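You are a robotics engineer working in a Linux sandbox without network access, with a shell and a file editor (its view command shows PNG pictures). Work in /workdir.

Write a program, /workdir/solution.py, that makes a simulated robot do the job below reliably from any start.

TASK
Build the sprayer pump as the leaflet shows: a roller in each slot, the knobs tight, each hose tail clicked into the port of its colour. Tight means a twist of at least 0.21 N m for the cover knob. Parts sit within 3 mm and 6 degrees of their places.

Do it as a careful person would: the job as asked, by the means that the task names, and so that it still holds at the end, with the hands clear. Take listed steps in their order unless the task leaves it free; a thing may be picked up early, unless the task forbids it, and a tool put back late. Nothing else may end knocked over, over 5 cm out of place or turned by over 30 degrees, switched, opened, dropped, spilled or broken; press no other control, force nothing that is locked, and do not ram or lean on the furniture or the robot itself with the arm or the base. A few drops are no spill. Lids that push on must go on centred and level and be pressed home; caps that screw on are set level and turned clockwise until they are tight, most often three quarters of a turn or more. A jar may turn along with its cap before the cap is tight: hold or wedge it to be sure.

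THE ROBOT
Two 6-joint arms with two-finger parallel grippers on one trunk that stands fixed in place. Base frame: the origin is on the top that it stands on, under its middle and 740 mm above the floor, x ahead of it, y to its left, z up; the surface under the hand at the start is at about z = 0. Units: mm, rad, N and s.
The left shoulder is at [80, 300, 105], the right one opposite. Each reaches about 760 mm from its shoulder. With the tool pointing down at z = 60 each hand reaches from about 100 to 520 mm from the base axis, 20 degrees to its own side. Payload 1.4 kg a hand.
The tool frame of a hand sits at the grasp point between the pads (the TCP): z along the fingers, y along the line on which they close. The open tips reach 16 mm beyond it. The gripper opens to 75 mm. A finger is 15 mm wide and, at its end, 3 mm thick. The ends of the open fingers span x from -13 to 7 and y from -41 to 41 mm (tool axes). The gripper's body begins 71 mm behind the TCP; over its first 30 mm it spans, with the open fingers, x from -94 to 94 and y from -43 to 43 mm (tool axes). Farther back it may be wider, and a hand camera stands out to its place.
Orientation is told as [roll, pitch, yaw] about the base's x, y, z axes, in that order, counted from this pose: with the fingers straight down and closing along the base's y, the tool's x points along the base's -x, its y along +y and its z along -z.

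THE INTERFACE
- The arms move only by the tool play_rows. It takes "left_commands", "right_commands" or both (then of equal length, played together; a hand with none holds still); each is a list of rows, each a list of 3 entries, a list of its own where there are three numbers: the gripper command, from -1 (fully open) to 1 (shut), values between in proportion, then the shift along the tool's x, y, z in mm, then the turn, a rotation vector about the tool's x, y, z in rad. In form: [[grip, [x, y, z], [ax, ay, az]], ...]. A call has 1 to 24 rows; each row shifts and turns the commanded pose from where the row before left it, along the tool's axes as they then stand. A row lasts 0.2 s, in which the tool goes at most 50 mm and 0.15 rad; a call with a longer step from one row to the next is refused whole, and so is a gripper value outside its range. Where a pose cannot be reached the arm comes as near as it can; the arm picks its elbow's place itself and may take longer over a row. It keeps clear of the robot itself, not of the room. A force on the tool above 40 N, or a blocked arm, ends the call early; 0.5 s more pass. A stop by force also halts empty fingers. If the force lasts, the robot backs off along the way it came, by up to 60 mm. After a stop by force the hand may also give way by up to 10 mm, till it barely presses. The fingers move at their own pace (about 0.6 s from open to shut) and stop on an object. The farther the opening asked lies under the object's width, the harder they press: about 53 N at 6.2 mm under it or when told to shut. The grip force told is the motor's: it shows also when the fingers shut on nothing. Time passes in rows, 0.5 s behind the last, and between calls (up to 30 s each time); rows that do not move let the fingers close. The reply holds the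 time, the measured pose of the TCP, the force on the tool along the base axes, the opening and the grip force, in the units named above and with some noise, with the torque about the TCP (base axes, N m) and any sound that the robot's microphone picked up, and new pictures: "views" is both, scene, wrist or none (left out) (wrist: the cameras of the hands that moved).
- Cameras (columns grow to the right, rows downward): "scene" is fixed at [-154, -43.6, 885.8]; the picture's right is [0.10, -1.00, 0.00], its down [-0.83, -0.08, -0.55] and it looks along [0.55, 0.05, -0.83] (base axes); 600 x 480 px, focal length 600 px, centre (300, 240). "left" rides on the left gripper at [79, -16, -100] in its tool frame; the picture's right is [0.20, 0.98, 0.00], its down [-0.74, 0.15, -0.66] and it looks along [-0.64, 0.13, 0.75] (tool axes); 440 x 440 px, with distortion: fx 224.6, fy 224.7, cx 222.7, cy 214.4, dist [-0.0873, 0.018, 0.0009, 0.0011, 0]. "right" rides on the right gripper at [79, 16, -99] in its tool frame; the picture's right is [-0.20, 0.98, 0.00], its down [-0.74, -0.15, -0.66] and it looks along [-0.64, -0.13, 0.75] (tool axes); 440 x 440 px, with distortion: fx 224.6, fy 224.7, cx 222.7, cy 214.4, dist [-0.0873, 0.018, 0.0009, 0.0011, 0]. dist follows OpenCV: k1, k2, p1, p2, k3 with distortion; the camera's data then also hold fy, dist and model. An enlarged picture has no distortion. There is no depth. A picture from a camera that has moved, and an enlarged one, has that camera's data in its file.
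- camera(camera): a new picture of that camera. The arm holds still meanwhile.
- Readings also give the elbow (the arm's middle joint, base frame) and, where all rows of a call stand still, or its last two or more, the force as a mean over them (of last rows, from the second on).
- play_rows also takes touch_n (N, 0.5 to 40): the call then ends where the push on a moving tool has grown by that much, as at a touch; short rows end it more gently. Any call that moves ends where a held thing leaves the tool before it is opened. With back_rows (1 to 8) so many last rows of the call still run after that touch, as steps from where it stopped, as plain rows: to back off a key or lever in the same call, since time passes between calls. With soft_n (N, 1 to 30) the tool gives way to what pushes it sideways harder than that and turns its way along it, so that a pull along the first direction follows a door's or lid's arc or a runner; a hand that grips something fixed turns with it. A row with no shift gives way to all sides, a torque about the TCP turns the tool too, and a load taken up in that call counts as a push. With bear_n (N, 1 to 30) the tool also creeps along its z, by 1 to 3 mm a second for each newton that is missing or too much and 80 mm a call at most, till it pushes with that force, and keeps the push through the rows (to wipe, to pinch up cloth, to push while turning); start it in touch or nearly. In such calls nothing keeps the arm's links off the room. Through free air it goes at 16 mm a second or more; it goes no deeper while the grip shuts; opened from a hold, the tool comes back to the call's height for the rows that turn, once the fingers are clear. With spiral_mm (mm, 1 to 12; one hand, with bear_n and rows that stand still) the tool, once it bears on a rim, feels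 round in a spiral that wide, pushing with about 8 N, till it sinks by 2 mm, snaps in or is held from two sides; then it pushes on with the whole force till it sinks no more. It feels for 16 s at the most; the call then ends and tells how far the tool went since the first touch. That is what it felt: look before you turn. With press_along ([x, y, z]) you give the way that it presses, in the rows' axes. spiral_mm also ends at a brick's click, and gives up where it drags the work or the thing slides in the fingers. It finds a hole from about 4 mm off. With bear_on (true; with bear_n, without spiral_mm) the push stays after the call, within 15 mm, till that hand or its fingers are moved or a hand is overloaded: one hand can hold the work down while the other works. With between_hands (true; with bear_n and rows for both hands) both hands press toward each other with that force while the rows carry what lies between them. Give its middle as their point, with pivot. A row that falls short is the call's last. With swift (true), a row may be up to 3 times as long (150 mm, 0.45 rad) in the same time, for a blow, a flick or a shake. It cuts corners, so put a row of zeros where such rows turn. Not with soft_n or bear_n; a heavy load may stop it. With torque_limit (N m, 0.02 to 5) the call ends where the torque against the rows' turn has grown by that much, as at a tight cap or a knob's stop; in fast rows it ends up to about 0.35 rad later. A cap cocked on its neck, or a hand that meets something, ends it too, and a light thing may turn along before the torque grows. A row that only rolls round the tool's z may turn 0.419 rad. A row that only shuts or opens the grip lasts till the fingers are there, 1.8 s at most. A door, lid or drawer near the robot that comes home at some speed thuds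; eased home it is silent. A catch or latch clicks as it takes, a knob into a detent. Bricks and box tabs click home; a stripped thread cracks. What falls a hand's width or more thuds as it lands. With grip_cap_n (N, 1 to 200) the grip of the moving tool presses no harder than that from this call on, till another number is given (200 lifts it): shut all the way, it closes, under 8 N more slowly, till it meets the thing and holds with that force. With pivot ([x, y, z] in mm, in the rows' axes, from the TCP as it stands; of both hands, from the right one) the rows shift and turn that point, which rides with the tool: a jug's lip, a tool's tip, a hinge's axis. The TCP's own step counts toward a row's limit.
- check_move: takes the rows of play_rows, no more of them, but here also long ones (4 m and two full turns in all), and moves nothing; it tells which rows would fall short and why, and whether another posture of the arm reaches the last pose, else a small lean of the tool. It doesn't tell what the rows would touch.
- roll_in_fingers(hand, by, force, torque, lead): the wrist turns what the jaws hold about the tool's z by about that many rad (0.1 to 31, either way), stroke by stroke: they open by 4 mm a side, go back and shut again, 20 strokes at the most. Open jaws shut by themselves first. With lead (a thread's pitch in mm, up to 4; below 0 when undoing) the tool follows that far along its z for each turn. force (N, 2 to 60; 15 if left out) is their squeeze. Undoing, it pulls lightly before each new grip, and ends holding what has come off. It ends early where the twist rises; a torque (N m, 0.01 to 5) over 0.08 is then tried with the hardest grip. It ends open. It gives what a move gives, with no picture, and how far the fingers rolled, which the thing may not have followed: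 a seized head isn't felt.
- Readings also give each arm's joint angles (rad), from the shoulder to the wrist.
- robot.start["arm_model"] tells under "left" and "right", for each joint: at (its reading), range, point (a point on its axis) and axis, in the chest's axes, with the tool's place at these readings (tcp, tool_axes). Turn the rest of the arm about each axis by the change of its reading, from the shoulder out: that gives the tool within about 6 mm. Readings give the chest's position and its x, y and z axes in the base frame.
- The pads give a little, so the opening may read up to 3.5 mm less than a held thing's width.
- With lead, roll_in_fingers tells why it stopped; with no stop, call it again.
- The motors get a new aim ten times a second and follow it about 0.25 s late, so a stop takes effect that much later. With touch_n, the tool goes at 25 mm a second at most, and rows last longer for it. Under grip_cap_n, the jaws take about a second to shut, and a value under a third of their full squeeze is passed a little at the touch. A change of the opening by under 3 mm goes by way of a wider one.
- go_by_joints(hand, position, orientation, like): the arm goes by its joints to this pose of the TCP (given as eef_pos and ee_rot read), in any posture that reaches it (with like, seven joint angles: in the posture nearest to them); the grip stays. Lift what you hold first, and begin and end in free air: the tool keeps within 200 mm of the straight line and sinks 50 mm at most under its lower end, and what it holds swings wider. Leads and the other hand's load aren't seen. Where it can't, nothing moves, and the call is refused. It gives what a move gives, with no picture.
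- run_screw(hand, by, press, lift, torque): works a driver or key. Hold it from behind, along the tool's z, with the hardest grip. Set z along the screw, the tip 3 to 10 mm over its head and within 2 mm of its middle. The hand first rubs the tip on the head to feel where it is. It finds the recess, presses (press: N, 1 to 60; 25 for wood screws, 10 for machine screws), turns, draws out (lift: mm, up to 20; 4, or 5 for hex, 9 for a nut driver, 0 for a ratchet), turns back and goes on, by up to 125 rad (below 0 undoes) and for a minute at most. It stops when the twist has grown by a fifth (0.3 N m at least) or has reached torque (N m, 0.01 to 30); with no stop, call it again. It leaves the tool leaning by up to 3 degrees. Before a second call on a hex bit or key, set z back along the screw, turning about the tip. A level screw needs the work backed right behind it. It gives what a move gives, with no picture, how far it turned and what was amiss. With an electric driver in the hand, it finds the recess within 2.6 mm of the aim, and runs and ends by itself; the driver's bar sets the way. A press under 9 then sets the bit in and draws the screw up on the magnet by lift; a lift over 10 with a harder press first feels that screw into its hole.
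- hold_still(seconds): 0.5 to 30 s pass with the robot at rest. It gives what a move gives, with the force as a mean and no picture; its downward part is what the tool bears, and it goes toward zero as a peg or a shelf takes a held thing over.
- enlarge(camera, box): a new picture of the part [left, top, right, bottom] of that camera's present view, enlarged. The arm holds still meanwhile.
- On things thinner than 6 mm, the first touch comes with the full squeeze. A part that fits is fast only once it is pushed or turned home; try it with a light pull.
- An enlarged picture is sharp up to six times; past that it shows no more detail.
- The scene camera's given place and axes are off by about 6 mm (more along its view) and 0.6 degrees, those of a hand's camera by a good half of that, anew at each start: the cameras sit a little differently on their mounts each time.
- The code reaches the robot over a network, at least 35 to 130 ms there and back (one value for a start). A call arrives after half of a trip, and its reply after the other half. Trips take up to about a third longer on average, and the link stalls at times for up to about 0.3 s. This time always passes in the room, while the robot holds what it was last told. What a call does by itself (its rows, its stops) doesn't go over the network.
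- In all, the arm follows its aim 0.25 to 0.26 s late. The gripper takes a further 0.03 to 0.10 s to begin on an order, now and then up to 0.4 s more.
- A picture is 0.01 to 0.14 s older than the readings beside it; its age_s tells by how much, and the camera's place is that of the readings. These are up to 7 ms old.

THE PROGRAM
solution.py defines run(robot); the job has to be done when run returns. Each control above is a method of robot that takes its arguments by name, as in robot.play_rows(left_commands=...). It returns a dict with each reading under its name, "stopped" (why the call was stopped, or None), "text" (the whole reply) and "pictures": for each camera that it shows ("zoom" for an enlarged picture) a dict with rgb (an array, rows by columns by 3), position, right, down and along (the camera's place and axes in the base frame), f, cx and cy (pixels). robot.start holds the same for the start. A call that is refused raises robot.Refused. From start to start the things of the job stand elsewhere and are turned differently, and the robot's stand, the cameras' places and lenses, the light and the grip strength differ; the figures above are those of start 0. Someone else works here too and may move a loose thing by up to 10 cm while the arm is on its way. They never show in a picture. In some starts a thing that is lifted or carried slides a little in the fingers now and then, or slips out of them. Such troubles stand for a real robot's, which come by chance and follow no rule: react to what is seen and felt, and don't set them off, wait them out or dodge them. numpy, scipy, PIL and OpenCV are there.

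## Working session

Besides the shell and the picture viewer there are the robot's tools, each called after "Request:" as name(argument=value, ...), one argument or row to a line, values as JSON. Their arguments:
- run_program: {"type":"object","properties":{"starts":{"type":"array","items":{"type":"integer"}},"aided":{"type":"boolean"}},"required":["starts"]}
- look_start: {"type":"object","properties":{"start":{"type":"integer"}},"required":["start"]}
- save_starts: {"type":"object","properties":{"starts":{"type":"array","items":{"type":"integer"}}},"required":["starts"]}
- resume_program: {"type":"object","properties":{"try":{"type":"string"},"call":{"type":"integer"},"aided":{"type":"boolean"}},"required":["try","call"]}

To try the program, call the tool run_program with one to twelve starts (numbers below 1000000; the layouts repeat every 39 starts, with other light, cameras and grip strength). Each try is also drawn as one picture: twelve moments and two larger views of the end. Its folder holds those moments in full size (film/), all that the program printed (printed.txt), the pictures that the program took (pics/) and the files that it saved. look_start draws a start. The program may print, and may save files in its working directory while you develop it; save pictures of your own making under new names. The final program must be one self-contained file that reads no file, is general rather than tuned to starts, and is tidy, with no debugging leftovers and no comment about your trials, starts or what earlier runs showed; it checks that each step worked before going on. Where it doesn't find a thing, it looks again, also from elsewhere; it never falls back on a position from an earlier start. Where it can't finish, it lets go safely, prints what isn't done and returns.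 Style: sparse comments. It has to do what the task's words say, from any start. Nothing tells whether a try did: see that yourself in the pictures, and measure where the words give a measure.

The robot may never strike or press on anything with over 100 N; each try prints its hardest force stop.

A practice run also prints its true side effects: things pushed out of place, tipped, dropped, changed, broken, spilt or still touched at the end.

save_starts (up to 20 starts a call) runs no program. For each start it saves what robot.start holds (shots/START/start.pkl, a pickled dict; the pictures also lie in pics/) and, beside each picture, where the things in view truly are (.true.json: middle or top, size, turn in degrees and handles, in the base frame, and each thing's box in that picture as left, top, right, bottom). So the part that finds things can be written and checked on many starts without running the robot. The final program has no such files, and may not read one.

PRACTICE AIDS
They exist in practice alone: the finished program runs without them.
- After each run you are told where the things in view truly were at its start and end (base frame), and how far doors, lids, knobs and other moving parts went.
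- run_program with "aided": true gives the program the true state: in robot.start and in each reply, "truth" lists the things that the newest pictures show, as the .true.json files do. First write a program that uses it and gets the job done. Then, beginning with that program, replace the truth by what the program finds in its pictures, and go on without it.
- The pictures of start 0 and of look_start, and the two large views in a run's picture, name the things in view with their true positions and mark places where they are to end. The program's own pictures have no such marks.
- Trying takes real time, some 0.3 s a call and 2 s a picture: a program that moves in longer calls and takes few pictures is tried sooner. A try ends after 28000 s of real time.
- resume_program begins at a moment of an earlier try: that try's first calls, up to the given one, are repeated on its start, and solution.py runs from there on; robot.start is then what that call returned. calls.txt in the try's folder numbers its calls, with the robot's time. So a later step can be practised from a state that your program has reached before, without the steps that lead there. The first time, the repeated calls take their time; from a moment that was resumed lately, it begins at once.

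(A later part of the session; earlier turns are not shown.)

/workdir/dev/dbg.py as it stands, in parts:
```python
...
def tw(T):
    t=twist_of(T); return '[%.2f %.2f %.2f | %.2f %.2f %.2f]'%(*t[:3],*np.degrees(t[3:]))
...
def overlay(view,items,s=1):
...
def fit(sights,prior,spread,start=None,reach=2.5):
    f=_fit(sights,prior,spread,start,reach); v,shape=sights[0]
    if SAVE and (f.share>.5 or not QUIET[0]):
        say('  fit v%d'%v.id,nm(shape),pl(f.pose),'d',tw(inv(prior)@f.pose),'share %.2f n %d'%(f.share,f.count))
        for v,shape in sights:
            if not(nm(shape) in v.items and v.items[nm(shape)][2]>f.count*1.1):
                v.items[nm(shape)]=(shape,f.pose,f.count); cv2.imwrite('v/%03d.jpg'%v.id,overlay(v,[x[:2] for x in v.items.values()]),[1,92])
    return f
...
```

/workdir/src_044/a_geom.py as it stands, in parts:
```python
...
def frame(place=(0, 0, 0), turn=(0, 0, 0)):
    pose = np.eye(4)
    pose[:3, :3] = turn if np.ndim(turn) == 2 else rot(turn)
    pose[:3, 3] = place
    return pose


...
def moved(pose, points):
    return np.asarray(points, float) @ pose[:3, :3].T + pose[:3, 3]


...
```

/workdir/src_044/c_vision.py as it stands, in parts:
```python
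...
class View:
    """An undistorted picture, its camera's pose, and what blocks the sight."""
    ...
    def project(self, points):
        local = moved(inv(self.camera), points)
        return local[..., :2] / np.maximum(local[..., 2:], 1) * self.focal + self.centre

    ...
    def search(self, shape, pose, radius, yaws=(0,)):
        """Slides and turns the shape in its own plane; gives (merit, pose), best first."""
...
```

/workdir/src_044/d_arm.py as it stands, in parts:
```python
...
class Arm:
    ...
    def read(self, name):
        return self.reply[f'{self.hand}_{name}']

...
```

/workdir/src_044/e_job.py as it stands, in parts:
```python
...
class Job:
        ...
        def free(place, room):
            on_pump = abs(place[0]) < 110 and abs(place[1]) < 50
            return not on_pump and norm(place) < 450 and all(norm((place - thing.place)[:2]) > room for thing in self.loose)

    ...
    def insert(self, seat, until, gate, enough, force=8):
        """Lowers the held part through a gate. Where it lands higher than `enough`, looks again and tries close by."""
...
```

```bash
cd /workdir && cat src/a_geom.py src/c_vision.py && cat dev/dbg.py
```

```text
"""Builds the sprayer pump with the left arm, guided by its hand camera.

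All poses are 4x4 matrices in the pump's frame: z up, x from the green port to
the red one, y from the bore towards the yellow post. Lengths are in mm.
"""
from collections import namedtuple
from contextlib import suppress
from functools import partial

import cv2
import numpy as np
from numpy.linalg import inv, norm
from scipy.optimize import least_squares
from scipy.spatial.transform import Rotation

PI = np.pi
UP = np.array([0.0, 0.0, 1.0])
DOWNWARD = np.diag([-1.0, 1.0, -1.0])


class Failure(Exception):
    pass


# ---------------------------------------------------------------- geometry

def rot(vector):
    return cv2.Rodrigues(np.array(vector, float))[0]


def frame(place=(0, 0, 0), turn=(0, 0, 0)):
    pose = np.eye(4)
    pose[:3, :3] = turn if np.ndim(turn) == 2 else rot(turn)
    pose[:3, 3] = place
    return pose


def upright(place, yaw=0.0):
    return frame(place, UP * yaw)


def raised(pose, height):
    return frame(UP * height) @ pose


def moved(pose, points):
    return np.asarray(points, float) @ pose[:3, :3].T + pose[:3, 3]


def turn_of(pose):
    return Rotation.from_matrix(pose[:3, :3]).as_rotvec()


def twist_of(pose):
    return np.r_[pose[:3, 3], turn_of(pose)]


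def yaw_of(pose):
    return np.arctan2(pose[1, 0], pose[0, 0])


def lean_of(pose):
    return np.arccos(np.clip(pose[2, 2], -1, 1))


def wrap(angle, period=2 * PI):
    return (angle + period / 2) % period - period / 2


def heading(angle):
    return np.stack([np.cos(angle), np.sin(angle), 0 * angle], -1)


def hand_pose(place, yaw, tilt):
    """Fingers down, leaning forward by `tilt`, with the camera trailing."""
    return frame(place, rot(UP * yaw) @ rot([0, -tilt, 0]) @ DOWNWARD)


def distance_to_post(points, eye, post):
    """How near the sight lines from `points` pass an upright cylinder's axis."""
    x, y, _, low, high = post
    rays, start = eye - points, points[:, :2] - (x, y)
    rise = np.maximum(rays[:, 2], 1e-6)
    first, last = np.maximum((low - points[:, 2]) / rise, 0), (high - points[:, 2]) / rise
    nearest = -(start * rays[:, :2]).sum(1) / ((rays[:, :2] ** 2).sum(1) + 1e-9)
    gap = norm(start + rays[:, :2] * np.clip(nearest, first, last)[:, None], axis=1)
    return np.where(last > first, gap, np.inf)


# ---------------------------------------------------------------- vision

def sample(image, pixels):
    pixels = (pixels - .5).astype(np.float32)
    return cv2.remap(image, pixels[..., 0], pixels[..., 1], cv2.INTER_LINEAR, borderMode=cv2.BORDER_REPLICATE)


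class View:
    """An undistorted picture, its camera's pose, and what blocks the sight."""

    def __init__(self, picture, camera, hulls=(), posts=()):
        self.camera, self.posts = camera, list(posts)
        self.focal, self.centre = picture['f'], np.array([picture['cx'], picture['cy']])
        self.rgb = cv2.GaussianBlur(picture['rgb'].astype(np.float32), (0, 0), .8)
        blocked = np.ones(self.rgb.shape[:2], np.uint8)
        blocked[1:-1, 1:-1] = 0
        for hull in hulls:
            cv2.fillConvexPoly(blocked, cv2.convexHull(self.project(hull).astype(np.int32)), 1)
        self.free = 1 - cv2.dilate(blocked, np.ones((7, 7), np.uint8)).astype(np.float32)

    def project(self, points):
        local = moved(inv(self.camera), points)
        return local[..., :2] / np.maximum(local[..., 2:], 1) * self.focal + self.centre

    def scale(self, pose):
        return self.focal / max(moved(inv(self.camera), pose[:3, 3])[2], 1)

    def outline(self, shape, pose):
        outline = Outline(moved(inv(pose), self.camera[:3, 3]))
        shape(outline)
        rows = outline.rows
        for post in self.posts:
            rows = rows[distance_to_post(moved(pose, rows[:, :3]), self.camera[:3, 3], post) > post[2]]
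        return rows

    def match(self, shape, pose, reach):
        """Seeks each visible outline point's edge within `reach` pixels across it."""
        rows = self.outline(shape, pose)
        if len(rows):
            rows = rows[sample(self.free, self.project(moved(pose, rows[:, :3]))[None])[0] > .5]
        if not len(rows):
            return np.zeros((0, 3)), np.zeros((0, 2)), np.zeros((0, 2)), 0
        points = rows[:, :3]
        pixels, ahead, outside = (self.project(moved(pose, points + .1 * step))
                                  for step in (0, rows[:, 3:6], rows[:, 6:9]))
        normals = (ahead - pixels)[:, ::-1] * (1, -1)
        normals *= (np.sign((normals * (outside - pixels)).sum(1)) / (norm(normals, axis=1) + 1e-12))[:, None]
        offsets = np.arange(-reach - 3, reach + 3.01, .5)
        profile = sample(self.rgb, pixels[:, None] + normals[:, None] * offsets[:, None])
        slope = norm(profile[:, 6:-4] - profile[:, 4:-6], axis=2)
        tint = (np.log(profile + 8) * rows[:, None, 9:12]).sum(2)
        contrast = np.where(rows[:, 9:12].any(1)[:, None], tint[:, :-10] - tint[:, 10:], slope / 10) / rows[:, 12:]
        offsets, mid = offsets[6:-6], slope[:, 1:-1]
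        peak = (mid >= slope[:, :-2]) & (mid > slope[:, 2:]) & (contrast[:, 1:-1] > 1)
        merit = peak * np.minimum(contrast[:, 1:-1], 3) * np.sqrt(mid) * np.exp(-(offsets / reach) ** 2)
        best, found = merit.argmax(1), merit.max(1) > 0
        a, b, c = (slope[np.arange(len(best)), best + k] for k in range(3))
        shift = offsets[best] + .25 * np.clip((a - c) / np.minimum(a - 2 * b + c, -1e-6), -1, 1)
        return points[found], (pixels + normals * shift[:, None])[found], normals[found], len(points)

    def search(self, shape, pose, radius, yaws=(0,)):
        """Slides and turns the shape in its own plane; gives (merit, pose), best first."""
        step = max(2.5 / self.scale(pose), radius / 16)
        steps = np.arange(-(radius // step), radius // step + 1) * step
        grid = np.stack(np.meshgrid(steps, steps, [0.0]), -1).reshape(-1, 3)
        tints = np.log(cv2.GaussianBlur(self.rgb, (0, 0), .4 * step * self.scale(pose)) + 8)
        results = []
        for yaw in yaws:
            turned = pose @ upright(MID, yaw)
            rows = self.outline(shape, turned)
            rows = rows[::1 + len(rows) // 120]
            if len(rows) < 8:
                continue
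            shifts = (grid @ pose[:3, :3].T)[:, None]
            inner, outer = (self.project(moved(turned, rows[:, :3] + s * step * rows[:, 6:9]) + shifts) for s in (-1, 1))
            change = sample(tints, inner) - sample(tints, outer)
            contrast = np.where(rows[:, 9:12].any(1), (change * rows[:, 9:12]).sum(2), norm(change, axis=2) / 2)
            free = sample(self.free, (inner + outer) / 2)
            merit = (np.clip(contrast / (2 * rows[:, 12]), -.3, 1) * free).sum(1) / np.maximum(free.sum(1), .6 * len(rows))
            results.append((merit.max(), frame(shifts[merit.argmax(), 0]) @ turned))
        return sorted(results, key=lambda result: -result[0])

    def on_level(self, pixel, height):
        ray = self.camera[:3, :3] @ np.r_[(pixel - self.centre) / self.focal, 1]
        return self.camera[:3, 3] + ray * (height - self.camera[2, 3]) / min(ray[2], -.05)

    def blobs(self, hue, size, height):
        """Places at a height where a patch of that hue and size stands out, clearest first."""
        small, free = (cv2.resize(image, None, fx=.25, fy=.25, interpolation=cv2.INTER_AREA) for image in (self.rgb, self.free))
        tint = np.log(small + 8) @ np.float32(HUES[hue])
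        sigma = size * self.scale(frame(self.on_level(np.array(self.free.shape) / 2, height))) / 4
        inner, outer = (cv2.GaussianBlur(tint * free, (0, 0), s) / (cv2.GaussianBlur(free, (0, 0), s) + 1e-3)
                        for s in (sigma, 2 * sigma))
        strength = (inner - outer) * free
        peaks = np.argwhere((strength == cv2.dilate(strength, np.ones((5, 5)))) & (strength > .02))
        return [self.on_level(4 * peak[::-1] + 2, height) for peak in sorted(peaks, key=lambda p: -strength[tuple(p)])]


Fit = namedtuple('Fit', 'pose share count')


def fit(sights, prior, spread, start=None, reach=2.5):
    """Refines a pose on (view, shape) pairs. `spread` is the prior's (xy, z, lean, yaw)."""
    pose = prior if start is None else start
    stiffness = np.array(spread, float)[[0, 0, 1, 2, 2, 3]] ** -2.0
    for fraction in (1, .7, .45, .25, 0, 0):
        spans = [max(3, round(fraction * reach * view.scale(pose))) for view, _ in sights]
        matches = [view.match(shape, pose, span) for (view, shape), span in zip(sights, spans)]
        for _ in range(3):
            normal, pull, count = np.diag(stiffness), stiffness * twist_of(inv(prior) @ pose), 0
            for (view, _), (points, pixels, normals, _), span in zip(sights, matches, spans):
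                seen = inv(view.camera) @ pose
                local, now = moved(seen, points), view.project(moved(pose, points))
                miss = ((now - pixels) * normals).sum(1)
                push = np.c_[view.focal * normals, -((now - view.centre) * normals).sum(1)] / local[:, 2:] @ seen[:3, :3]
                slopes = np.c_[push, np.cross(points, push)]
                weights = 1 / (1 + (miss / (.3 * span)) ** 2) ** 2 * min(1, (3 / span) ** 2)
                normal += slopes.T @ (slopes * weights[:, None])
                pull += slopes.T @ (weights * miss)
                count += (np.abs(miss) < 1).sum()
            step = -np.linalg.solve(normal, pull)
            pose = pose @ frame(step[:3], step[3:])
    return Fit(pose, count / max(1, sum(match[3] for match in matches)), count)


"""dev hooks: logging, overlays, checkpoints"""
import sys, os, pickle, time, copy, numpy as np, cv2
sys.path.insert(0,'/workdir/dev')
import core; from core import *
np.set_printoptions(suppress=True,precision=2,linewidth=200)
LOG=None; NP=[0]; SAVE=True; QUIET=[False]; JOB=[None]; LAST=[{}]
def say(*a):
    global LOG
    if LOG is None: LOG=open('dbg.txt','a')
    print(*a,file=LOG,flush=True)
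class Counter:
    def __init__(s,r): s.r=r; s.n=0; s.start=r.start; s.Refused=r.Refused
    def __getattr__(s,k):
        f=getattr(s.r,k)
        def g(**kw):
            s.n+=1; r=f(**kw)
            if r.get('truth'): LAST[0]=r
            return r
        return g
def tw(T):
    t=twist_of(T); return '[%.2f %.2f %.2f | %.2f %.2f %.2f]'%(*t[:3],*np.degrees(t[3:]))
def pl(T):
    return '(%.2f %.2f %.2f yaw %.1f lean %.2f %.2f)'%(*T[:3,3],np.degrees(yaw_of(T)),*np.degrees(T[:2,2]))
def overlay(view,items,s=1):
    im=getattr(view,'raw',view.rgb); im=cv2.resize(np.clip(im[...,::-1],0,255).astype(np.uint8),None,fx=s,fy=s,interpolation=cv2.INTER_CUBIC)
    for shape,pose in items:
        rows=view.outline(shape,pose)
        if not len(rows): continue
        u=view.project(moved(pose,rows[:,:3])); u=u[sample(view.free,u[None])[0]>.5] 
        pts,pix,n,_=view.match(shape,pose,3); g=view.project(moved(pose,pts)); g=g[np.abs(((g-pix)*n).sum(1))<1]
        for U,c in((u,(255,0,255)),(g,(0,255,255))):
            for p in U*s-.5: cv2.circle(im,(int(p[0]*8),int(p[1]*8)),6,c,-1,cv2.LINE_AA,3)
    return im
_vi=core.View.__init__
def vi(s,picture,*a,**k):
    _vi(s,picture,*a,**k); s.raw=picture['rgb']; s.pic=picture; s.args=(a,k); NP[0]+=1; s.id=NP[0]; s.items={}
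    if SAVE:
        os.makedirs('v',exist_ok=True); pickle.dump((picture,a,k),open('v/%03d.pkl'%s.id,'wb')); cv2.imwrite('v/%03d.jpg'%s.id,s.raw[...,::-1])
core.View.__init__=vi
_fit=core.fit
def nm(shape): return getattr(shape,'func',shape).__qualname__.split('_shape')[0]
def fit(sights,prior,spread,start=None,reach=2.5):
    f=_fit(sights,prior,spread,start,reach); v,shape=sights[0]
    if SAVE and (f.share>.5 or not QUIET[0]):
        say('  fit v%d'%v.id,nm(shape),pl(f.pose),'d',tw(inv(prior)@f.pose),'share %.2f n %d'%(f.share,f.count))
        for v,shape in sights:
            if not(nm(shape) in v.items and v.items[nm(shape)][2]>f.count*1.1):
                v.items[nm(shape)]=(shape,f.pose,f.count); cv2.imwrite('v/%03d.jpg'%v.id,overlay(v,[x[:2] for x in v.items.values()]),[1,92])
    return f
core.fit=fit
import re
def extra(r): return [l for l in r['text'].split('\n') if not re.match(r'(left|right)_(eef_pos|ee_rot|force|mean force|torque|grip_width|grip_force|joint angles|elbow):|chest|clock|(left|right) joints allow',l)]
_play=core.Arm.play
def play(s,path,**k):
    ok=_play(s,path,**k); G=s.true_chain(s.goal)[0]; T=s.tool
    f=lambda v:' '.join('%5.1f'%x for x in v)
    J=JOB[0]; P=moved(T@J.hold,-J.held.length*UP) if J and J.held and J.arm is s else moved(T,TIP*UP)
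    say('%4d %6.1f n%-2d'%(s.robot.n,s.reply['clock'],len(path)),'foot' if J and J.held else 'tip ',f(P),'lag',f(T[:3,3]-G[:3,3]),'|',f(np.degrees(turn_of(T@inv(G)))),'F',f(s.base[:3,:3]@s.read('force')),'Tz %.2f'%s.read('torque')[2],'s0 %.1f'%s.side[0],'w',s.width,s.read('grip_force'),'' if ok else 'STOP',*extra(s.reply),k or '')
    return ok
core.Arm.play=play
_cal=core.Arm.calibrate
def cal(s,S):
    r=_cal(s,S); say('  cal',len(S),'rms',r.std(0)*np.repeat([.4,.115],3),'off',np.degrees(s.offsets),'back',np.degrees(s.backlash),'flange',tw(s.flange),'pump in base',pl(inv(s.base))); s.S=S; return r
core.Arm.calibrate=cal
def checkpoint(job,name):
    r=job.robot; job.robot=job.arm.robot=None
    pickle.dump((job,r.n,NP[0]),open(f'ck_{name}.pkl','wb')); job.robot=job.arm.robot=r; say('CHECKPOINT',name,'call',r.n); print('ck',name,r.n)
def restore(robot,path):
    job,n,NP[0]=pickle.load(open(path,'rb')); r=Counter(robot); r.n=n
    for t in job.loose+job.fitted+([job.held] if job.held else []): t.part=[p for p in PARTS if p.name==t.part.name][0]
    job.robot=job.arm.robot=r; JOB[0]=job; return job
TP=inv(upright((364.35,45.65,0),np.radians(-135)))
def truth(r,*names):
    for t in r.get('truth',[]) if isinstance(r.get('truth'),list) else r.get('truth',{}).get('things',[]):
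        if any(n in t['name'] for n in names): say('   T',t['name'],moved(TP,t['centre']).round(1),'yaw',round(t['yaw']+135,1),'tilt',t['tilt'],t['foot_top_z'])

def quiet(name):
    f=getattr(core.Job,name)
    def g(*a,**k):
        QUIET[0]=True
        try: return f(*a,**k)
        finally: QUIET[0]=False
    setattr(core.Job,name,g)
quiet('spot')

_ji=core.Job.__init__
def ji(s,r): _ji(s,r); JOB[0]=s
core.Job.__init__=ji
_look=core.Arm.look
def look(s,*a,**k):
    m=s.motors; v=_look(s,*a,**k)
    if VERB[0]: say('     look dq told',1e3*(m-s.motors),'angles',1e3*(s.angles-s.motors))
    return v
core.Arm.look=look; VERB=[0]
def first(job,part): return [t for t in job.loose if t.part is part][0]

_plan=core.Job.plan
def plan(s,thing,seat,*a):
    t=time.process_time(); g,e=_plan(s,thing,seat,*a); T=e@g; b=s.arm.bearing
    say('PLAN',thing.part.name,pl(thing.pose),'->',pl(e),'tilt %.2f'%np.arccos(-g[2,2]),'swing %.2f %.2f'%tuple(wrap(yaw_of(P@g@frame(MID,DOWNWARD))-b(P[:3,3])) for P in(thing.pose,e)),'room %.1f'%clearance(T,thing.part.width+8,s.posts(thing)),'cpu %.1f'%(time.process_time()-t))
    return g,e
core.Job.plan=plan
_ch=core.Job.find_hold
def ch(s):
    f=_ch(s); say('  hold (tool frame) top',s.hold[:3,3],'foot',s.foot,'vs plan',tw(s.grasp@s.hold),'depth %.1f'%-moved(inv(s.hold),TIP*UP)[2],f)
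    T=[t for t in things(LAST[0]) if s.held.part.name in t['name'] and (s.held.part is not COVER or 'knob' not in t['name'])]
    if T:
        c=moved(s.held.pose,(0,13.5,-12.5) if s.held.part is COVER else -s.held.length/2*UP); t=min(T,key=lambda t:norm(moved(TP,t['centre'])-c)); say('  HOLDT est-true',c-moved(TP,t['centre']),'tilt est %.1f true'%np.degrees(lean_of(s.held.pose)),t['tilt'])
    return f
core.Job.find_hold=ch
_lo=core.Job.recognise
def lo(s,thing,*a):
    _sk=core.seek; R=[]
    def sk(*a): R.append(_sk(*a)); return R[-1]
    core.seek=sk
    try: return _lo(s,thing,*a)
    finally: core.seek=_sk; say('  LOC',thing.part.name.split()[-1],*('share %.2f n %d'%(r.share,r.count) for r in R))
core.Job.recognise=lo
def tr(job,*names): truth(job.robot.camera(camera='left'),*names)

def things(r): return r.get('truth',[]) if isinstance(r.get('truth'),list) else r.get('truth',{}).get('things',[])
_cp=core.Job.check_pump
def cp(s):
    f=_cp(s)
    if s.held and LAST[0]:
        c=moved(inv(s.pump)@s.held.pose,-s.held.length/2*UP); T=[moved(TP,t['centre']) for t in things(LAST[0]) if s.held.part.name in t['name'] and (s.held.part is not COVER or 'knob' not in t['name'])]
        if s.held.part is COVER: c=moved(inv(s.pump)@s.held.pose,(0,13.5,-12.5))
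        if T:
            t=min(T,key=lambda t:norm(t-c)); d=c-t; v=s.held.place-moved(s.arm.tool,s.arm.mount[:3,3]); b=np.arctan2(v[1],v[0])
            say('  ERR',s.held.part.name.split()[-1],'ahead %.2f aside %.2f z %.2f'%(d@heading(b),d@heading(b+PI/2),d[2]))
    return f
core.Job.check_pump=cp

_ps=core.Job.plan_strokes
def ps(s,knob,seat):
    t=time.process_time(); g,e,a=_ps(s,knob,seat)
    say('PLAN',knob.part.name,pl(knob.pose),'->',pl(e),'tilt %.2f angle %.2f cpu %.1f'%(np.arccos(-g[2,2]),a,time.process_time()-t)); return g,e,a
core.Job.plan_strokes=ps
_cs=core.Job.inspect
def cs(s,thing,*a):
    _se=core.View.search; R=[]
    def se(v,shape,pose,*a):
        f=_se(v,shape,pose,*a); say('  SEATV',thing.part.name.split()[-1],'v%d'%v.id,'merit %.2f off'%f[0][0],(f[0][1]-pose)[:3,3]); return f
    core.View.search=se
    try: r=_cs(s,thing,*a)
    finally: core.View.search=_se
    say('  SEAT',thing.part.name,r)
    if LAST[0]:
        T=[t for t in things(LAST[0]) if thing.part.name in t['name'] and (thing.part is not COVER or 'knob' not in t['name'])]
        if T:
            t=min(T,key=lambda t:norm((moved(TP,t['centre'])-thing.place)[:2])); say('  SEATT',t['name'],'est seat',pl(s.pump@thing.pose),'true',moved(TP,t['centre']).round(1),round(t['yaw']+135,1),t['tilt'],t['foot_top_z'])
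    return r
core.Job.inspect=cs
_an=core.Arm.anchor
def an(s): _an(s); say('  ANCHOR',s.hand,'refused' if s.adrift else 'ok',tw(inv(s.aim)@s.told()))
core.Arm.anchor=an
NONUDGE=[0]; _nu=core.Job.nudge
def nu(s,roller,offset):
    out=(roller.place-AXLE)*(1,1,0)/SLOT
    if offset@out<=2.5 or NONUDGE[0]: return True
    say('NUDGE %.1f'%(offset@out)); r=_nu(s,roller,offset); say('NUDGED',r); return r
core.Job.nudge=nu
def traced(name):
    f=getattr(core.Job,name)
    def g(s,*a,**k):
        try: r=f(s,*a,**k)
        except Exception as e: say('FAIL',name,repr(e)); raise
        if name!='check_hold' : say('  RET',name,r if np.ndim(r)==0 else '')
        return r
    setattr(core.Job,name,g)
for n in ('lower','regrip','tighten','pick','fetch','insert','fit_knob','fit_tail','check_hold','put_back'): traced(n)
_at=core.Job.attempt
def at(s,name,step):
    say('STEP',name,'call',s.robot.n,'t %.0f'%s.arm.reply['clock'],time.strftime('%H:%M:%S')); return _at(s,name,step)
core.Job.attempt=at
_rc=core.Job.free_hand
def rc(s):
    say('RECOVER'); r=s.robot.camera(camera='scene'); cv2.imwrite('rec_%d.jpg'%s.robot.n,r['pictures']['scene']['rgb'][...,::-1]); truth(r,''); return _rc(s)
core.Job.free_hand=rc
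_sv=core.Job.survey
def sv(s):
    _sv(s); say('SURVEY',[(t.part.name,t.place[:2].round(0).tolist()) for t in s.loose],'missing',[p.name for p in PARTS if s.missing(p)])
core.Job.survey=sv
```

```bash
cd /workdir && cat src/b_shapes.py
```

```text
# ---------------------------------------------------------------- shapes

# Weights on log(r, g, b) that are higher inside an edge than outside it.
HUES = dict(any=(0, 0, 0), blue=(-1, 0, 1), warm=(1, 0, -1), red=(1, -1, 0), unred=(-1, 1, 0),
            green=(-.5, 1, -.5), ungreen=(.5, -1, .5), yellow=(.5, .5, -1),
            pale=(0, 0, 1), light=(.33, .34, .33), dark=(-.33, -.34, -.33))
NEAR, FAR = 1, -1

FLOOR, PORT, RIM, EAR, STUD, BOSS = 34.6, 56.6, 66.2, 76.3, 85.0, 91.2
AXLE, SLOT = np.array([0.0, -5.0, 0.0]), 23.7
STUDS = 55 * heading(np.radians([90, 210, 330]))
PORTS = dict(green=np.array([-86.0, 0, 0]), red=np.array([86.0, 0, 0]))


class Outline:
    """The edges of a thing that show from `eye`, in the thing's own frame."""

    def __init__(self, eye):
        self.eye = eye
        self.rows = np.zeros((0, 13))

    def facing(self, points, out):
        sight = (self.eye - points)[..., :2]
        return (sight * out[..., :2]).sum(-1) / (norm(sight, axis=-1) + 1e-9)

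    def add(self, points, along, out, hue, contrast, side=0, beyond=0.0):
        rows = np.zeros((len(points), 13))
        rows[:, :3], rows[:, 3:6], rows[:, 6:9], rows[:, 9:] = points, along, out, (*HUES[hue], contrast)
        if side:
            rows = rows[self.facing(points, rows[:, 6:9]) * side > beyond]
        self.rows = np.vstack([self.rows, rows])

    def ring(self, centre, z, radius, count, *look, span=(0, 2 * PI)):
        angles = span[0] + (np.arange(count) + .5) / count * (span[1] - span[0])
        out = heading(angles)
        self.add(np.r_[centre[:2], z] + radius * out, np.cross(UP, out), out, *look)

    def line(self, start, end, out, count, *look):
        start, step = np.array(start, float), np.subtract(end, start)
        self.add(start + np.outer((np.arange(count) + .5) / count, step), step / norm(step), out, *look)

    def flanks(self, centre, low, high, radius, count, *look):
        sight = self.eye[:2] - centre[:2]
        spread = np.arccos(min(1, radius / norm(sight)))
        for out in heading(np.arctan2(sight[1], sight[0]) + np.array([-spread, spread])):
            foot = np.r_[centre[:2], 0] + radius * out
            self.line(foot + low * UP, foot + high * UP, out, count, *look)

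    def include(self, shape, place):
        part = Outline(self.eye - place)
        shape(part)
        part.rows[:, :3] += place
        self.rows = np.vstack([self.rows, part.rows])

    def hide(self, post):
        self.rows = self.rows[distance_to_post(self.rows[:, :3], self.eye, post) > post[2]]


MID = np.zeros(3)


def base_shape(o):
    for hue, port in PORTS.items():
        o.ring(port, 56.44, 14.88, 40, hue, .25, FAR)
        o.ring(port, 56.76, 8.44, 30, 'un' + hue, .25, NEAR)
    for x in (-1, 1):
        o.line((109.1 * x, -30, 22), (109.1 * x, 30, 22), (x, 0, 0), 10, 'blue', .3)
        for y in (-1, 1):
            o.line((55 * x, 49.1 * y, 22), (92 * x, 49.1 * y, 22), (0, y, 0), 6, 'blue', .3)
    o.flanks(STUDS[0], 35, 60, 9.5, 8, 'yellow', .2)


def stud_shape(o):
    o.flanks(MID, -8, -2.5, 4, 5, 'any', .5)
    o.ring(MID, -.14, 3.18, 14, 'any', .5, FAR, .2)


def pump_shape(o):
    base_shape(o)
    o.hide((0, 0, 49, 22, RIM))
    o.ring(MID, 66.0, 37.86, 90, 'warm', .2)
    o.ring(MID, 66.4, 47.7, 60, 'blue', .3, FAR, .1)
    for stud in STUDS:
        o.include(stud_shape, stud + STUD * UP)


def closed_pump_shape(o):
    base_shape(o)
    o.hide((0, 0, 49, 22, EAR))
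    for stud in STUDS:
        o.hide((*stud[:2], 11, 62, EAR))
    o.include(seated_cover_shape, AXLE + BOSS * UP)
    for stud in STUDS:
        o.include(stud_shape, stud + STUD * UP)


def empty_pump_shape(o):
    pump_shape(o)
    o.ring(AXLE, FLOOR, 8.56, 30, 'dark', .15)


def rotor_shape(o):
    top, foot, radius, slot = -51.6, -81.9, 32.5, 8.5
    reach, gap = np.sqrt(radius ** 2 - slot ** 2), np.arcsin(slot / radius) + .04
    for angle in np.arange(6) * PI / 3:
        out, across = heading(angle), heading(angle + PI / 2)
        vane = (angle + gap, angle + PI / 3 - gap)
        o.ring(MID, top, radius, 8, 'any', .3, FAR, span=vane)
        o.ring(MID, foot, radius, 8, 'any', .3, NEAR, .1, span=vane)
        o.ring(24 * out, top, slot, 12, 'any', .3, NEAR, span=(angle + PI / 2, angle + 1.5 * PI))
        for side in (-across, across):
            corner = reach * out + slot * side
            o.line(24 * out + slot * side + top * UP, corner - out + top * UP, -side, 4, 'any', .3, FAR)
            o.line(corner + (foot + 2) * UP, corner + (top - 2) * UP, corner / radius, 6, 'any', .3, NEAR)
    o.hide((0, 0, 9.5, top, 2))
    o.flanks(MID, -48, -3, 8, 14, 'any', .3)
    o.ring(MID, -1, 7.7, 24, 'any', .3, FAR, .1)


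def seated_rotor_shape(o):
    top, radius, slot = -51.6, 32.5, 8.5
    reach, gap = np.sqrt(radius ** 2 - slot ** 2), np.arcsin(slot / radius) + .04
    for angle in np.arange(6) * PI / 3:
        out, across = heading(angle), heading(angle + PI / 2)
        o.ring(MID, top, radius, 8, 'light', .1, FAR, span=(angle + gap, angle + PI / 3 - gap))
        o.ring(24 * out, top, slot, 12, 'dark', .1, NEAR, span=(angle + PI / 2, angle + 1.5 * PI))
        for side in (-across, across):
            start = 24 * out + slot * side + top * UP
            o.line(start, start + (reach - 25) * out, -side, 6, 'light', .1, FAR, -.3)
    o.hide((0, 0, 9.5, top, 2))
    o.flanks(MID, -46, -3, 8, 10, 'any', .3)


def cover_shape(o):
    top, foot = -14.9, -22.95
    for stud, angle in zip(STUDS - AXLE, np.radians([90, 210, 330])):
        edge, ear = (angle + .27, angle + 2 * PI / 3 - .27), (angle - PI / 2, angle + PI / 2)
        o.ring(-AXLE, top, 47.9, 22, 'any', .3, FAR, span=edge)
        o.ring(-AXLE, foot, 47.9, 22, 'any', .3, NEAR, .1, span=edge)
        o.ring(stud, top, 9.9, 14, 'any', .3, FAR, span=ear)
        o.ring(stud, foot, 9.9, 14, 'any', .3, NEAR, .1, span=ear)
        o.ring(stud, top, 4.72, 16, 'any', .3, NEAR)
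    for x in (-1, 1):
        o.line((0, 49.85, top), (10 * x, 31.7, top), (.88 * x, .48, 0), 14, 'yellow', .3)
    o.hide((0, 0, 24.5, top, 0))
    o.ring(MID, 0, 22.9, 44, 'any', .2, FAR)
    o.ring(MID, -.1, 16.3, 60, 'dark', .15)


def seated_cover_shape(o):
    cover_shape(o)
    for x, y, _ in STUDS - AXLE:
        o.hide((x, y, 5.5, -16, -5))
    o.hide((0, 0, 9, -1, 26))


def seated_bearing_shape(o):
    o.ring(MID, 0, 13.6, 50, 'red', .25)
    o.ring(MID, 0, 10.85, 40, 'unred', .25)


def bearing_shape(o):
    seated_bearing_shape(o)
    o.ring(MID, -1.1, 16.2, 30, 'any', .2, FAR, .1)
    o.ring(MID, -19, 16.2, 30, 'any', .2, NEAR, .2)


def knob_shape(o):
    angles = (np.arange(72) + .5) * PI / 36
    radial, radius = heading(angles), (14.45 + 1.53 * np.cos(6 * angles))[:, None]
    along = np.cross(UP, radial) * radius - 9.2 * np.sin(6 * angles)[:, None] * radial
    along /= norm(along, axis=1)[:, None]
    out, facing = np.cross(along, UP), o.facing(radial, radial)
    top = radius * radial - 1.27 * np.where(((out + UP) @ o.eye < 0)[:, None], out, UP)
    low = radius * radial - 13.1 * UP
    behind = low + (low - o.eye) * 11 / (o.eye[2] + 13)
    off_stem = distance_to_post(behind, o.eye, (0, 0, 9, -24, -13)) > 9.7
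    for points, shown, side in ((top, facing < 0, FAR), (low, (facing > .4) & off_stem, NEAR)):
        o.add(points[shown], along[shown], out[shown], 'dark', .2, side, .15)
    o.ring(MID, .15, 5.59, 30, 'warm', .3)
    o.ring(MID, .18, 4.36, 30, 'dark', .3, NEAR, -.3)


def hexagon(o, hue, z, side):
    for out in heading(np.arange(6) * PI / 3):
        middle, half = 12.2 * out + z * UP, 5.8 * np.cross(UP, out)
        o.line(middle - half, middle + half, out, 10, hue, .25, side)


def seated_tail_shape(o, hue):
    hexagon(o, hue, -32.6, FAR)
    o.hide((0, 0, 9.5, -32, 0))
    o.ring(MID, 0, 7.03, 40, hue, .25, FAR, .2)
    o.ring(MID, 0, 5.34, 30, 'dark', .15, NEAR)


def tail_shape(o, hue):
    hexagon(o, hue, -41.6, NEAR)
    seated_tail_shape(o, hue)


def whole_tail_shape(o, hue):
    hexagon(o, hue, -41.6, NEAR)
    o.rows = o.rows[np.abs(o.rows[:, :3] @ np.cross(UP, o.eye)) > 8 * norm(o.eye[:2])]
    o.ring(MID, -56.9, 8.1, 50, hue, .25, NEAR, .15)
    seated_tail_shape(o, hue)


def roller_shape(o):
    o.ring(MID, -.8, 7.9, 36, 'light', .1, FAR, .1)
    o.flanks(MID, -18, -3, 8.1, 10, 'light', .1)


def whole_roller_shape(o):
    o.ring(MID, -.9, 7.75, 36, 'any', .3, FAR, .1)
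    o.flanks(MID, -29, -3, 8.05, 18, 'any', .3)
    o.ring(MID, -30.1, 7.75, 36, 'any', .3, NEAR, .1)


def seated_roller_shape(o):
    o.ring(MID, -.8, 7.9, 44, 'light', .15)


def finger_shape(o, width):
    for s in (-1, 1):
        def at(x, thickness, z):
            return x, s * (width / 2 + thickness), z
        o.line(at(6, .5, 16), at(6, 1.5, 16), (.8, 0, .6), 4, 'any', .3)
        o.line(at(4.87, 2.79, 13), at(4.86, 5.85, -4), (0, s, 0), 14, 'any', .3)
        o.line(at(5.15, 9.07, -18), at(5.18, 16.22, -35), (0, s, 0), 10, 'any', .3)
        if s * o.eye[1] < width / 2 - 8:
            o.line(at(4, .08, 13.5), at(-2, .08, 13.5), (0, -s, 0), 6, 'any', .3)
            o.line(at(-7.69, -.18, 12), at(-32.8, .98, -15), (0, -s, 0), 14, 'any', .3)


def hand_hulls(width):
    """Convex pieces of the fingers and the gripper's body, in the tool frame."""
    cuts = ((15, -4, 3), (-12, -28, 7.5), (-55, -62, 25))
    hulls = [[(x, s * (width / 2 + t), z) for z, back, thick in cuts[i:i + 2] for x in (5.5, back) for t in (0, thick)]
             for s in (-1, 1) for i in (0, 1)]
    hulls.append([(x, y, z) for x in (-90, 12) for y in (-60, 60) for z in (-52, -100)])
    return [np.array(hull, float) for hull in hulls]
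```

```bash
cd /workdir && ls runs/045_start30 | head -20; wc -l runs/045_start30/calls.txt; sed -n 960,1010p runs/045_start30/calls.txt | cut -c1-260; cat runs/045_start30/printed.txt; cat tmp/sol_dev.py; cat solution.py; cat build.sh
```

```text
calls.txt
film
film.png
pics
printed.txt
solution.py
1157 runs/045_start30/calls.txt
960 1276.5 s play_rows
961 1276.6 s enlarge
962 1278.0 s play_rows
963 1279.2 s play_rows
964 1279.2 s enlarge
965 1282.2 s play_rows
966 1282.3 s enlarge
967 1283.9 s play_rows
968 1284.9 s play_rows
969 1284.9 s enlarge
970 1285.0 s enlarge
971 1285.8 s play_rows
972 1286.6 s play_rows
973 1287.4 s play_rows
974 1288.1 s play_rows
975 1288.9 s play_rows
976 1289.7 s play_rows
977 1290.4 s play_rows
978 1291.2 s play_rows
979 1292.0 s play_rows
980 1292.7 s play_rows
981 1293.5 s play_rows
982 1294.3 s play_rows
983 1295.0 s play_rows
984 1295.8 s play_rows
985 1296.6 s play_rows
986 1297.3 s play_rows
987 1298.1 s play_rows
988 1298.9 s play_rows
989 1299.6 s play_rows
990 1300.4 s play_rows
991 1301.2 s play_rows
992 1301.9 s play_rows
993 1303.3 s play_rows
994 1305.0 s play_rows
995 1305.0 s enlarge
996 1305.9 s go_by_joints
997 1310.5 s play_rows
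998 1310.5 s enlarge
999 1316.0 s play_rows
1000 1318.0 s play_rows
1001 1318.0 s enlarge
1002 1322.1 s play_rows
1003 1322.1 s enlarge
1004 1323.5 s play_rows
1005 1325.3 s play_rows
1006 1326.1 s go_by_joints
1007 1329.5 s play_rows
1008 1329.5 s enlarge
1009 1332.2 s play_rows
1010 1332.2 s enlarge
red hose tail: it is not in its place
red hose tail: it was not found
red hose tail: it was not found
red hose tail: it was not found
red hose tail: it was not found
red hose tail: it was not found
Stopped: gave up on the red hose tail
Not done: red hose tail
import sys; sys.path.insert(0,'/workdir/dev')
from dbg import *
def run(robot):
    core.run(Counter(robot))
import sys; sys.path.insert(0,'/workdir/dev')
from dbg import *
_st=core.Job.steps
core.Job.steps=lambda s:_st(s)[:2]
def run(robot):
    core.run(Counter(robot))
#!/bin/bash
cd /workdir; cat src/*.py > dev/core.py
```

```bash
cd /workdir && ls runs/046_start24/v | head -50; grep -n "finger" runs/046_start24/dbg.txt | head -20; ls runs | tail -40; ls tmp
```

```text
001.jpg
001.pkl
002.jpg
002.pkl
003.jpg
003.pkl
004.jpg
004.pkl
005.jpg
005.pkl
006.jpg
006.pkl
007.jpg
007.pkl
008.jpg
008.pkl
009.jpg
009.pkl
010.jpg
010.pkl
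011.jpg
011.pkl
012.jpg
012.pkl
013.jpg
013.pkl
014.jpg
014.pkl
015.jpg
015.pkl
016.jpg
016.pkl
017.jpg
017.pkl
018.jpg
018.pkl
019.jpg
019.pkl
020.jpg
020.pkl
021.jpg
021.pkl
022.jpg
022.pkl
023.jpg
023.pkl
024.jpg
024.pkl
025.jpg
025.pkl
77:  fit v6 finger (3.66 3.69 1.41 yaw 0.3 lean 0.48 0.27) d [3.66 3.69 1.41 | -0.27 0.48 0.27] share 0.38 n 235
78:  fit v6 finger (4.48 -0.46 1.21 yaw -0.2 lean -0.08 0.01) d [4.48 -0.46 1.21 | -0.01 -0.08 -0.24] share 0.38 n 229
79:  fit v6 finger (5.96 2.45 -1.04 yaw -0.6 lean 0.53 0.78) d [5.96 2.45 -1.04 | -0.78 0.52 -0.57] share 0.41 n 247
80:  fit v6 finger (5.33 5.18 -0.76 yaw 0.6 lean 0.04 0.07) d [5.33 5.18 -0.76 | -0.07 0.04 0.56] share 0.35 n 219
81:  fit v6 finger (3.81 3.63 1.14 yaw 0.3 lean 0.50 0.20) d [3.81 3.63 1.14 | -0.20 0.50 0.30] share 0.38 n 233
82:  fit v6 finger (5.11 -0.27 0.13 yaw -0.3 lean -0.12 -0.02) d [5.11 -0.27 0.13 | 0.02 -0.12 -0.26] share 0.39 n 240
83:  fit v6 finger (6.05 2.42 -1.17 yaw -0.6 lean 0.54 0.75) d [6.05 2.42 -1.17 | -0.76 0.54 -0.58] share 0.41 n 251
84:  fit v6 finger (4.48 -0.46 1.21 yaw -0.2 lean -0.08 0.01) d [4.48 -0.46 1.21 | -0.01 -0.08 -0.24] share 0.38 n 229
215:FAIL pick Failure('the fingers missed it')
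216:FAIL fetch Failure('the fingers missed it')
252:FAIL pick Failure('the fingers missed it')
253:FAIL fetch Failure('the fingers missed it')
289:FAIL pick Failure('the fingers missed it')
290:FAIL fetch Failure('the fingers missed it')
332:FAIL pick Failure('the fingers missed it')
333:FAIL fetch Failure('the fingers missed it')
030_start5
030_start7
031_start10
032_start10
033_start10
034_start4
035_start13
036_start5
037_start5
038_start7
039_start1
040_start4
041_start1
042_start1
043_start10
044_start39
044_start40
044_start41
044_start42
044_start43
044_start44
044_start45
044_start46
044_start47
044_start48
044_start49
044_start50
045_start20
045_start21
045_start22
045_start23
045_start24
045_start25
045_start26
045_start27
045_start28
045_start29
045_start30
045_start31
046_start24
a.png
b.png
b1.py
b2.py
b3.py
ed.py
g1.py
m.png
n1.py
n2.py
n3.py
pumpba.pkl
r1.py
s1.py
sol_dev.py
```

```bash
cd /workdir && cat > tmp/f1.py <<'EOF'
import sys,glob,pickle,re,os,time; sys.path.insert(0,'/workdir/dev')
import numpy as np, core; from core import *
np.set_printoptions(suppress=True,precision=2,linewidth=200)
def load(run):
    """finger sights of a dbg run"""
    txt=open(f'{run}/dbg.txt').read().split('\n')
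    out=[]
    # the finger views follow a row with w~20 / w~75 ; recover from hulls
    for f in sorted(glob.glob(f'{run}/v/0[0-3]?.pkl')):
        pic,a,k=pickle.load(open(f,'rb'))
        cam,hulls=a[0],a[1]
        H=np.array(hulls[4]); ex=(H[4]-H[0]); ex/=norm(ex); ey=H[2]-H[0]; ey/=norm(ey); R=np.stack([ex,ey,np.cross(ex,ey)],1)
        o=H[0]-R@np.array([-90,-60,-52.]); tool=frame(o,R)
        mount=inv(tool)@cam
        w=2*moved(inv(tool),hulls[2])[0][1]
        v=View(pic,mount); u=v.project(np.zeros(3))
        if norm(u-np.array(v.free.shape)/2)<25 and len(out)<8:
            v.free[5:-5,5:-5]=1; v.raw=pic['rgb']; out.append((v,partial(finger_shape,width=w),w,f))
    return out
if __name__=='__main__':
    for s in load(sys.argv[1]): print(s[2:],s[0].focal,s[0].free.shape)
EOF
python3 tmp/f1.py runs/046_start24; ls -d runs/0{26,27,28,29,44}_*/v | wc -l
```

```text
(np.float64(74.90000000000009), 'runs/046_start24/v/001.pkl') 200.4 (440, 440)
(np.float64(19.899999999999945), 'runs/046_start24/v/006.pkl') 525.9 (440, 440)
(np.float64(74.89999999999993), 'runs/046_start24/v/007.pkl') 525.9 (440, 440)
(np.float64(20.600000000000016), 'runs/046_start24/v/009.pkl') 525.9 (440, 440)
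(np.float64(74.69999999999996), 'runs/046_start24/v/010.pkl') 525.9 (440, 440)
(np.float64(20.200000000000024), 'runs/046_start24/v/016.pkl') 525.9 (440, 440)
(np.float64(75.09999999999997), 'runs/046_start24/v/017.pkl') 525.9 (440, 440)
(np.float64(20.000000000000014), 'runs/046_start24/v/019.pkl') 525.9 (440, 440)
48ls: cannot access 'runs/027_*/v': No such file or directory
```

```bash
cd /workdir && sed -i 's/norm(u-np.array(v.free.shape)\/2)<25 and/v.focal>450 and norm(u-np.array(v.free.shape)\/2)<25 and/' tmp/f1.py && cat > tmp/f2.py <<'EOF'
from f1 import *
import dbg; dbg.SAVE=False
S=load(sys.argv[1]); sights=[s[:2] for s in S]
t=time.process_time()
for R in (9,20):
  for z in (-8,0,8):
    starts=[v.search(sh,frame((0,0,z)),R)[0] for v,sh in sights]
    for (m,st) in starts[:2]:
        f=fit(sights,np.eye(4),(6,6,.005,.005),st,2); print(R,z,'merit %.2f'%m,st[:3,3],'->',dbg.tw(f.pose),'%.2f %d'%(f.share,f.count))
print(time.process_time()-t)
ims=[dbg.overlay(v,[(sh,np.eye(4))]) for v,sh in sights[:4]]
cv2.imwrite('tmp/a.png',np.vstack([np.hstack(ims[:2]),np.hstack(ims[2:])]))
EOF
cd tmp && python3 f2.py ../runs/046_start24; mv tmp/a.png a.png 2>/dev/null; cd ..; python3 tmp/f2.py runs/046_start24 >/dev/null
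```

```text
9 -8 merit 0.64 [ 8.71  1.16 -8.  ] -> [9.56 1.12 -8.18 | -0.32 -0.08 -0.10] 0.84 509
9 -8 merit 0.54 [ 8.71  1.16 -8.  ] -> [9.56 1.12 -8.18 | -0.32 -0.08 -0.10] 0.84 509
9 0 merit 0.48 [3.66 3.66 0.  ] -> [3.65 3.69 1.40 | -0.23 0.51 0.28] 0.39 241
9 0 merit 0.48 [ 4.27 -0.61  0.  ] -> [4.53 -0.44 1.18 | 0.01 -0.11 -0.25] 0.36 219
9 8 merit 0.50 [-1.28  5.74  8.  ] -> [-1.17 5.66 8.31 | -0.17 0.20 0.44] 0.31 193
9 8 merit 0.44 [ 0.   -1.91  8.  ] -> [-0.06 -1.95 9.50 | 0.11 0.11 -0.51] 0.32 203
20 -8 merit 0.81 [ 8.75  1.25 -8.  ] -> [9.56 1.12 -8.18 | -0.31 -0.08 -0.10] 0.84 509
20 -8 merit 0.74 [ 8.75  1.25 -8.  ] -> [9.56 1.12 -8.18 | -0.31 -0.08 -0.10] 0.84 509
20 0 merit 0.70 [5.  2.5 0. ] -> [5.88 2.51 -0.83 | -0.82 0.58 -0.58] 0.42 255
20 0 merit 0.61 [ 2.5  -1.25  0.  ] -> [3.44 -1.30 -0.40 | -0.09 0.00 0.12] 0.26 160
20 8 merit 0.69 [-2.5   6.25  8.  ] -> [-1.24 6.41 6.73 | -0.15 0.39 0.18] 0.30 187
20 8 merit 0.56 [-2.5 -2.5  8. ] -> [-3.58 -2.13 10.16 | 0.07 0.01 0.01] 0.29 186
1.7947304929999999
```

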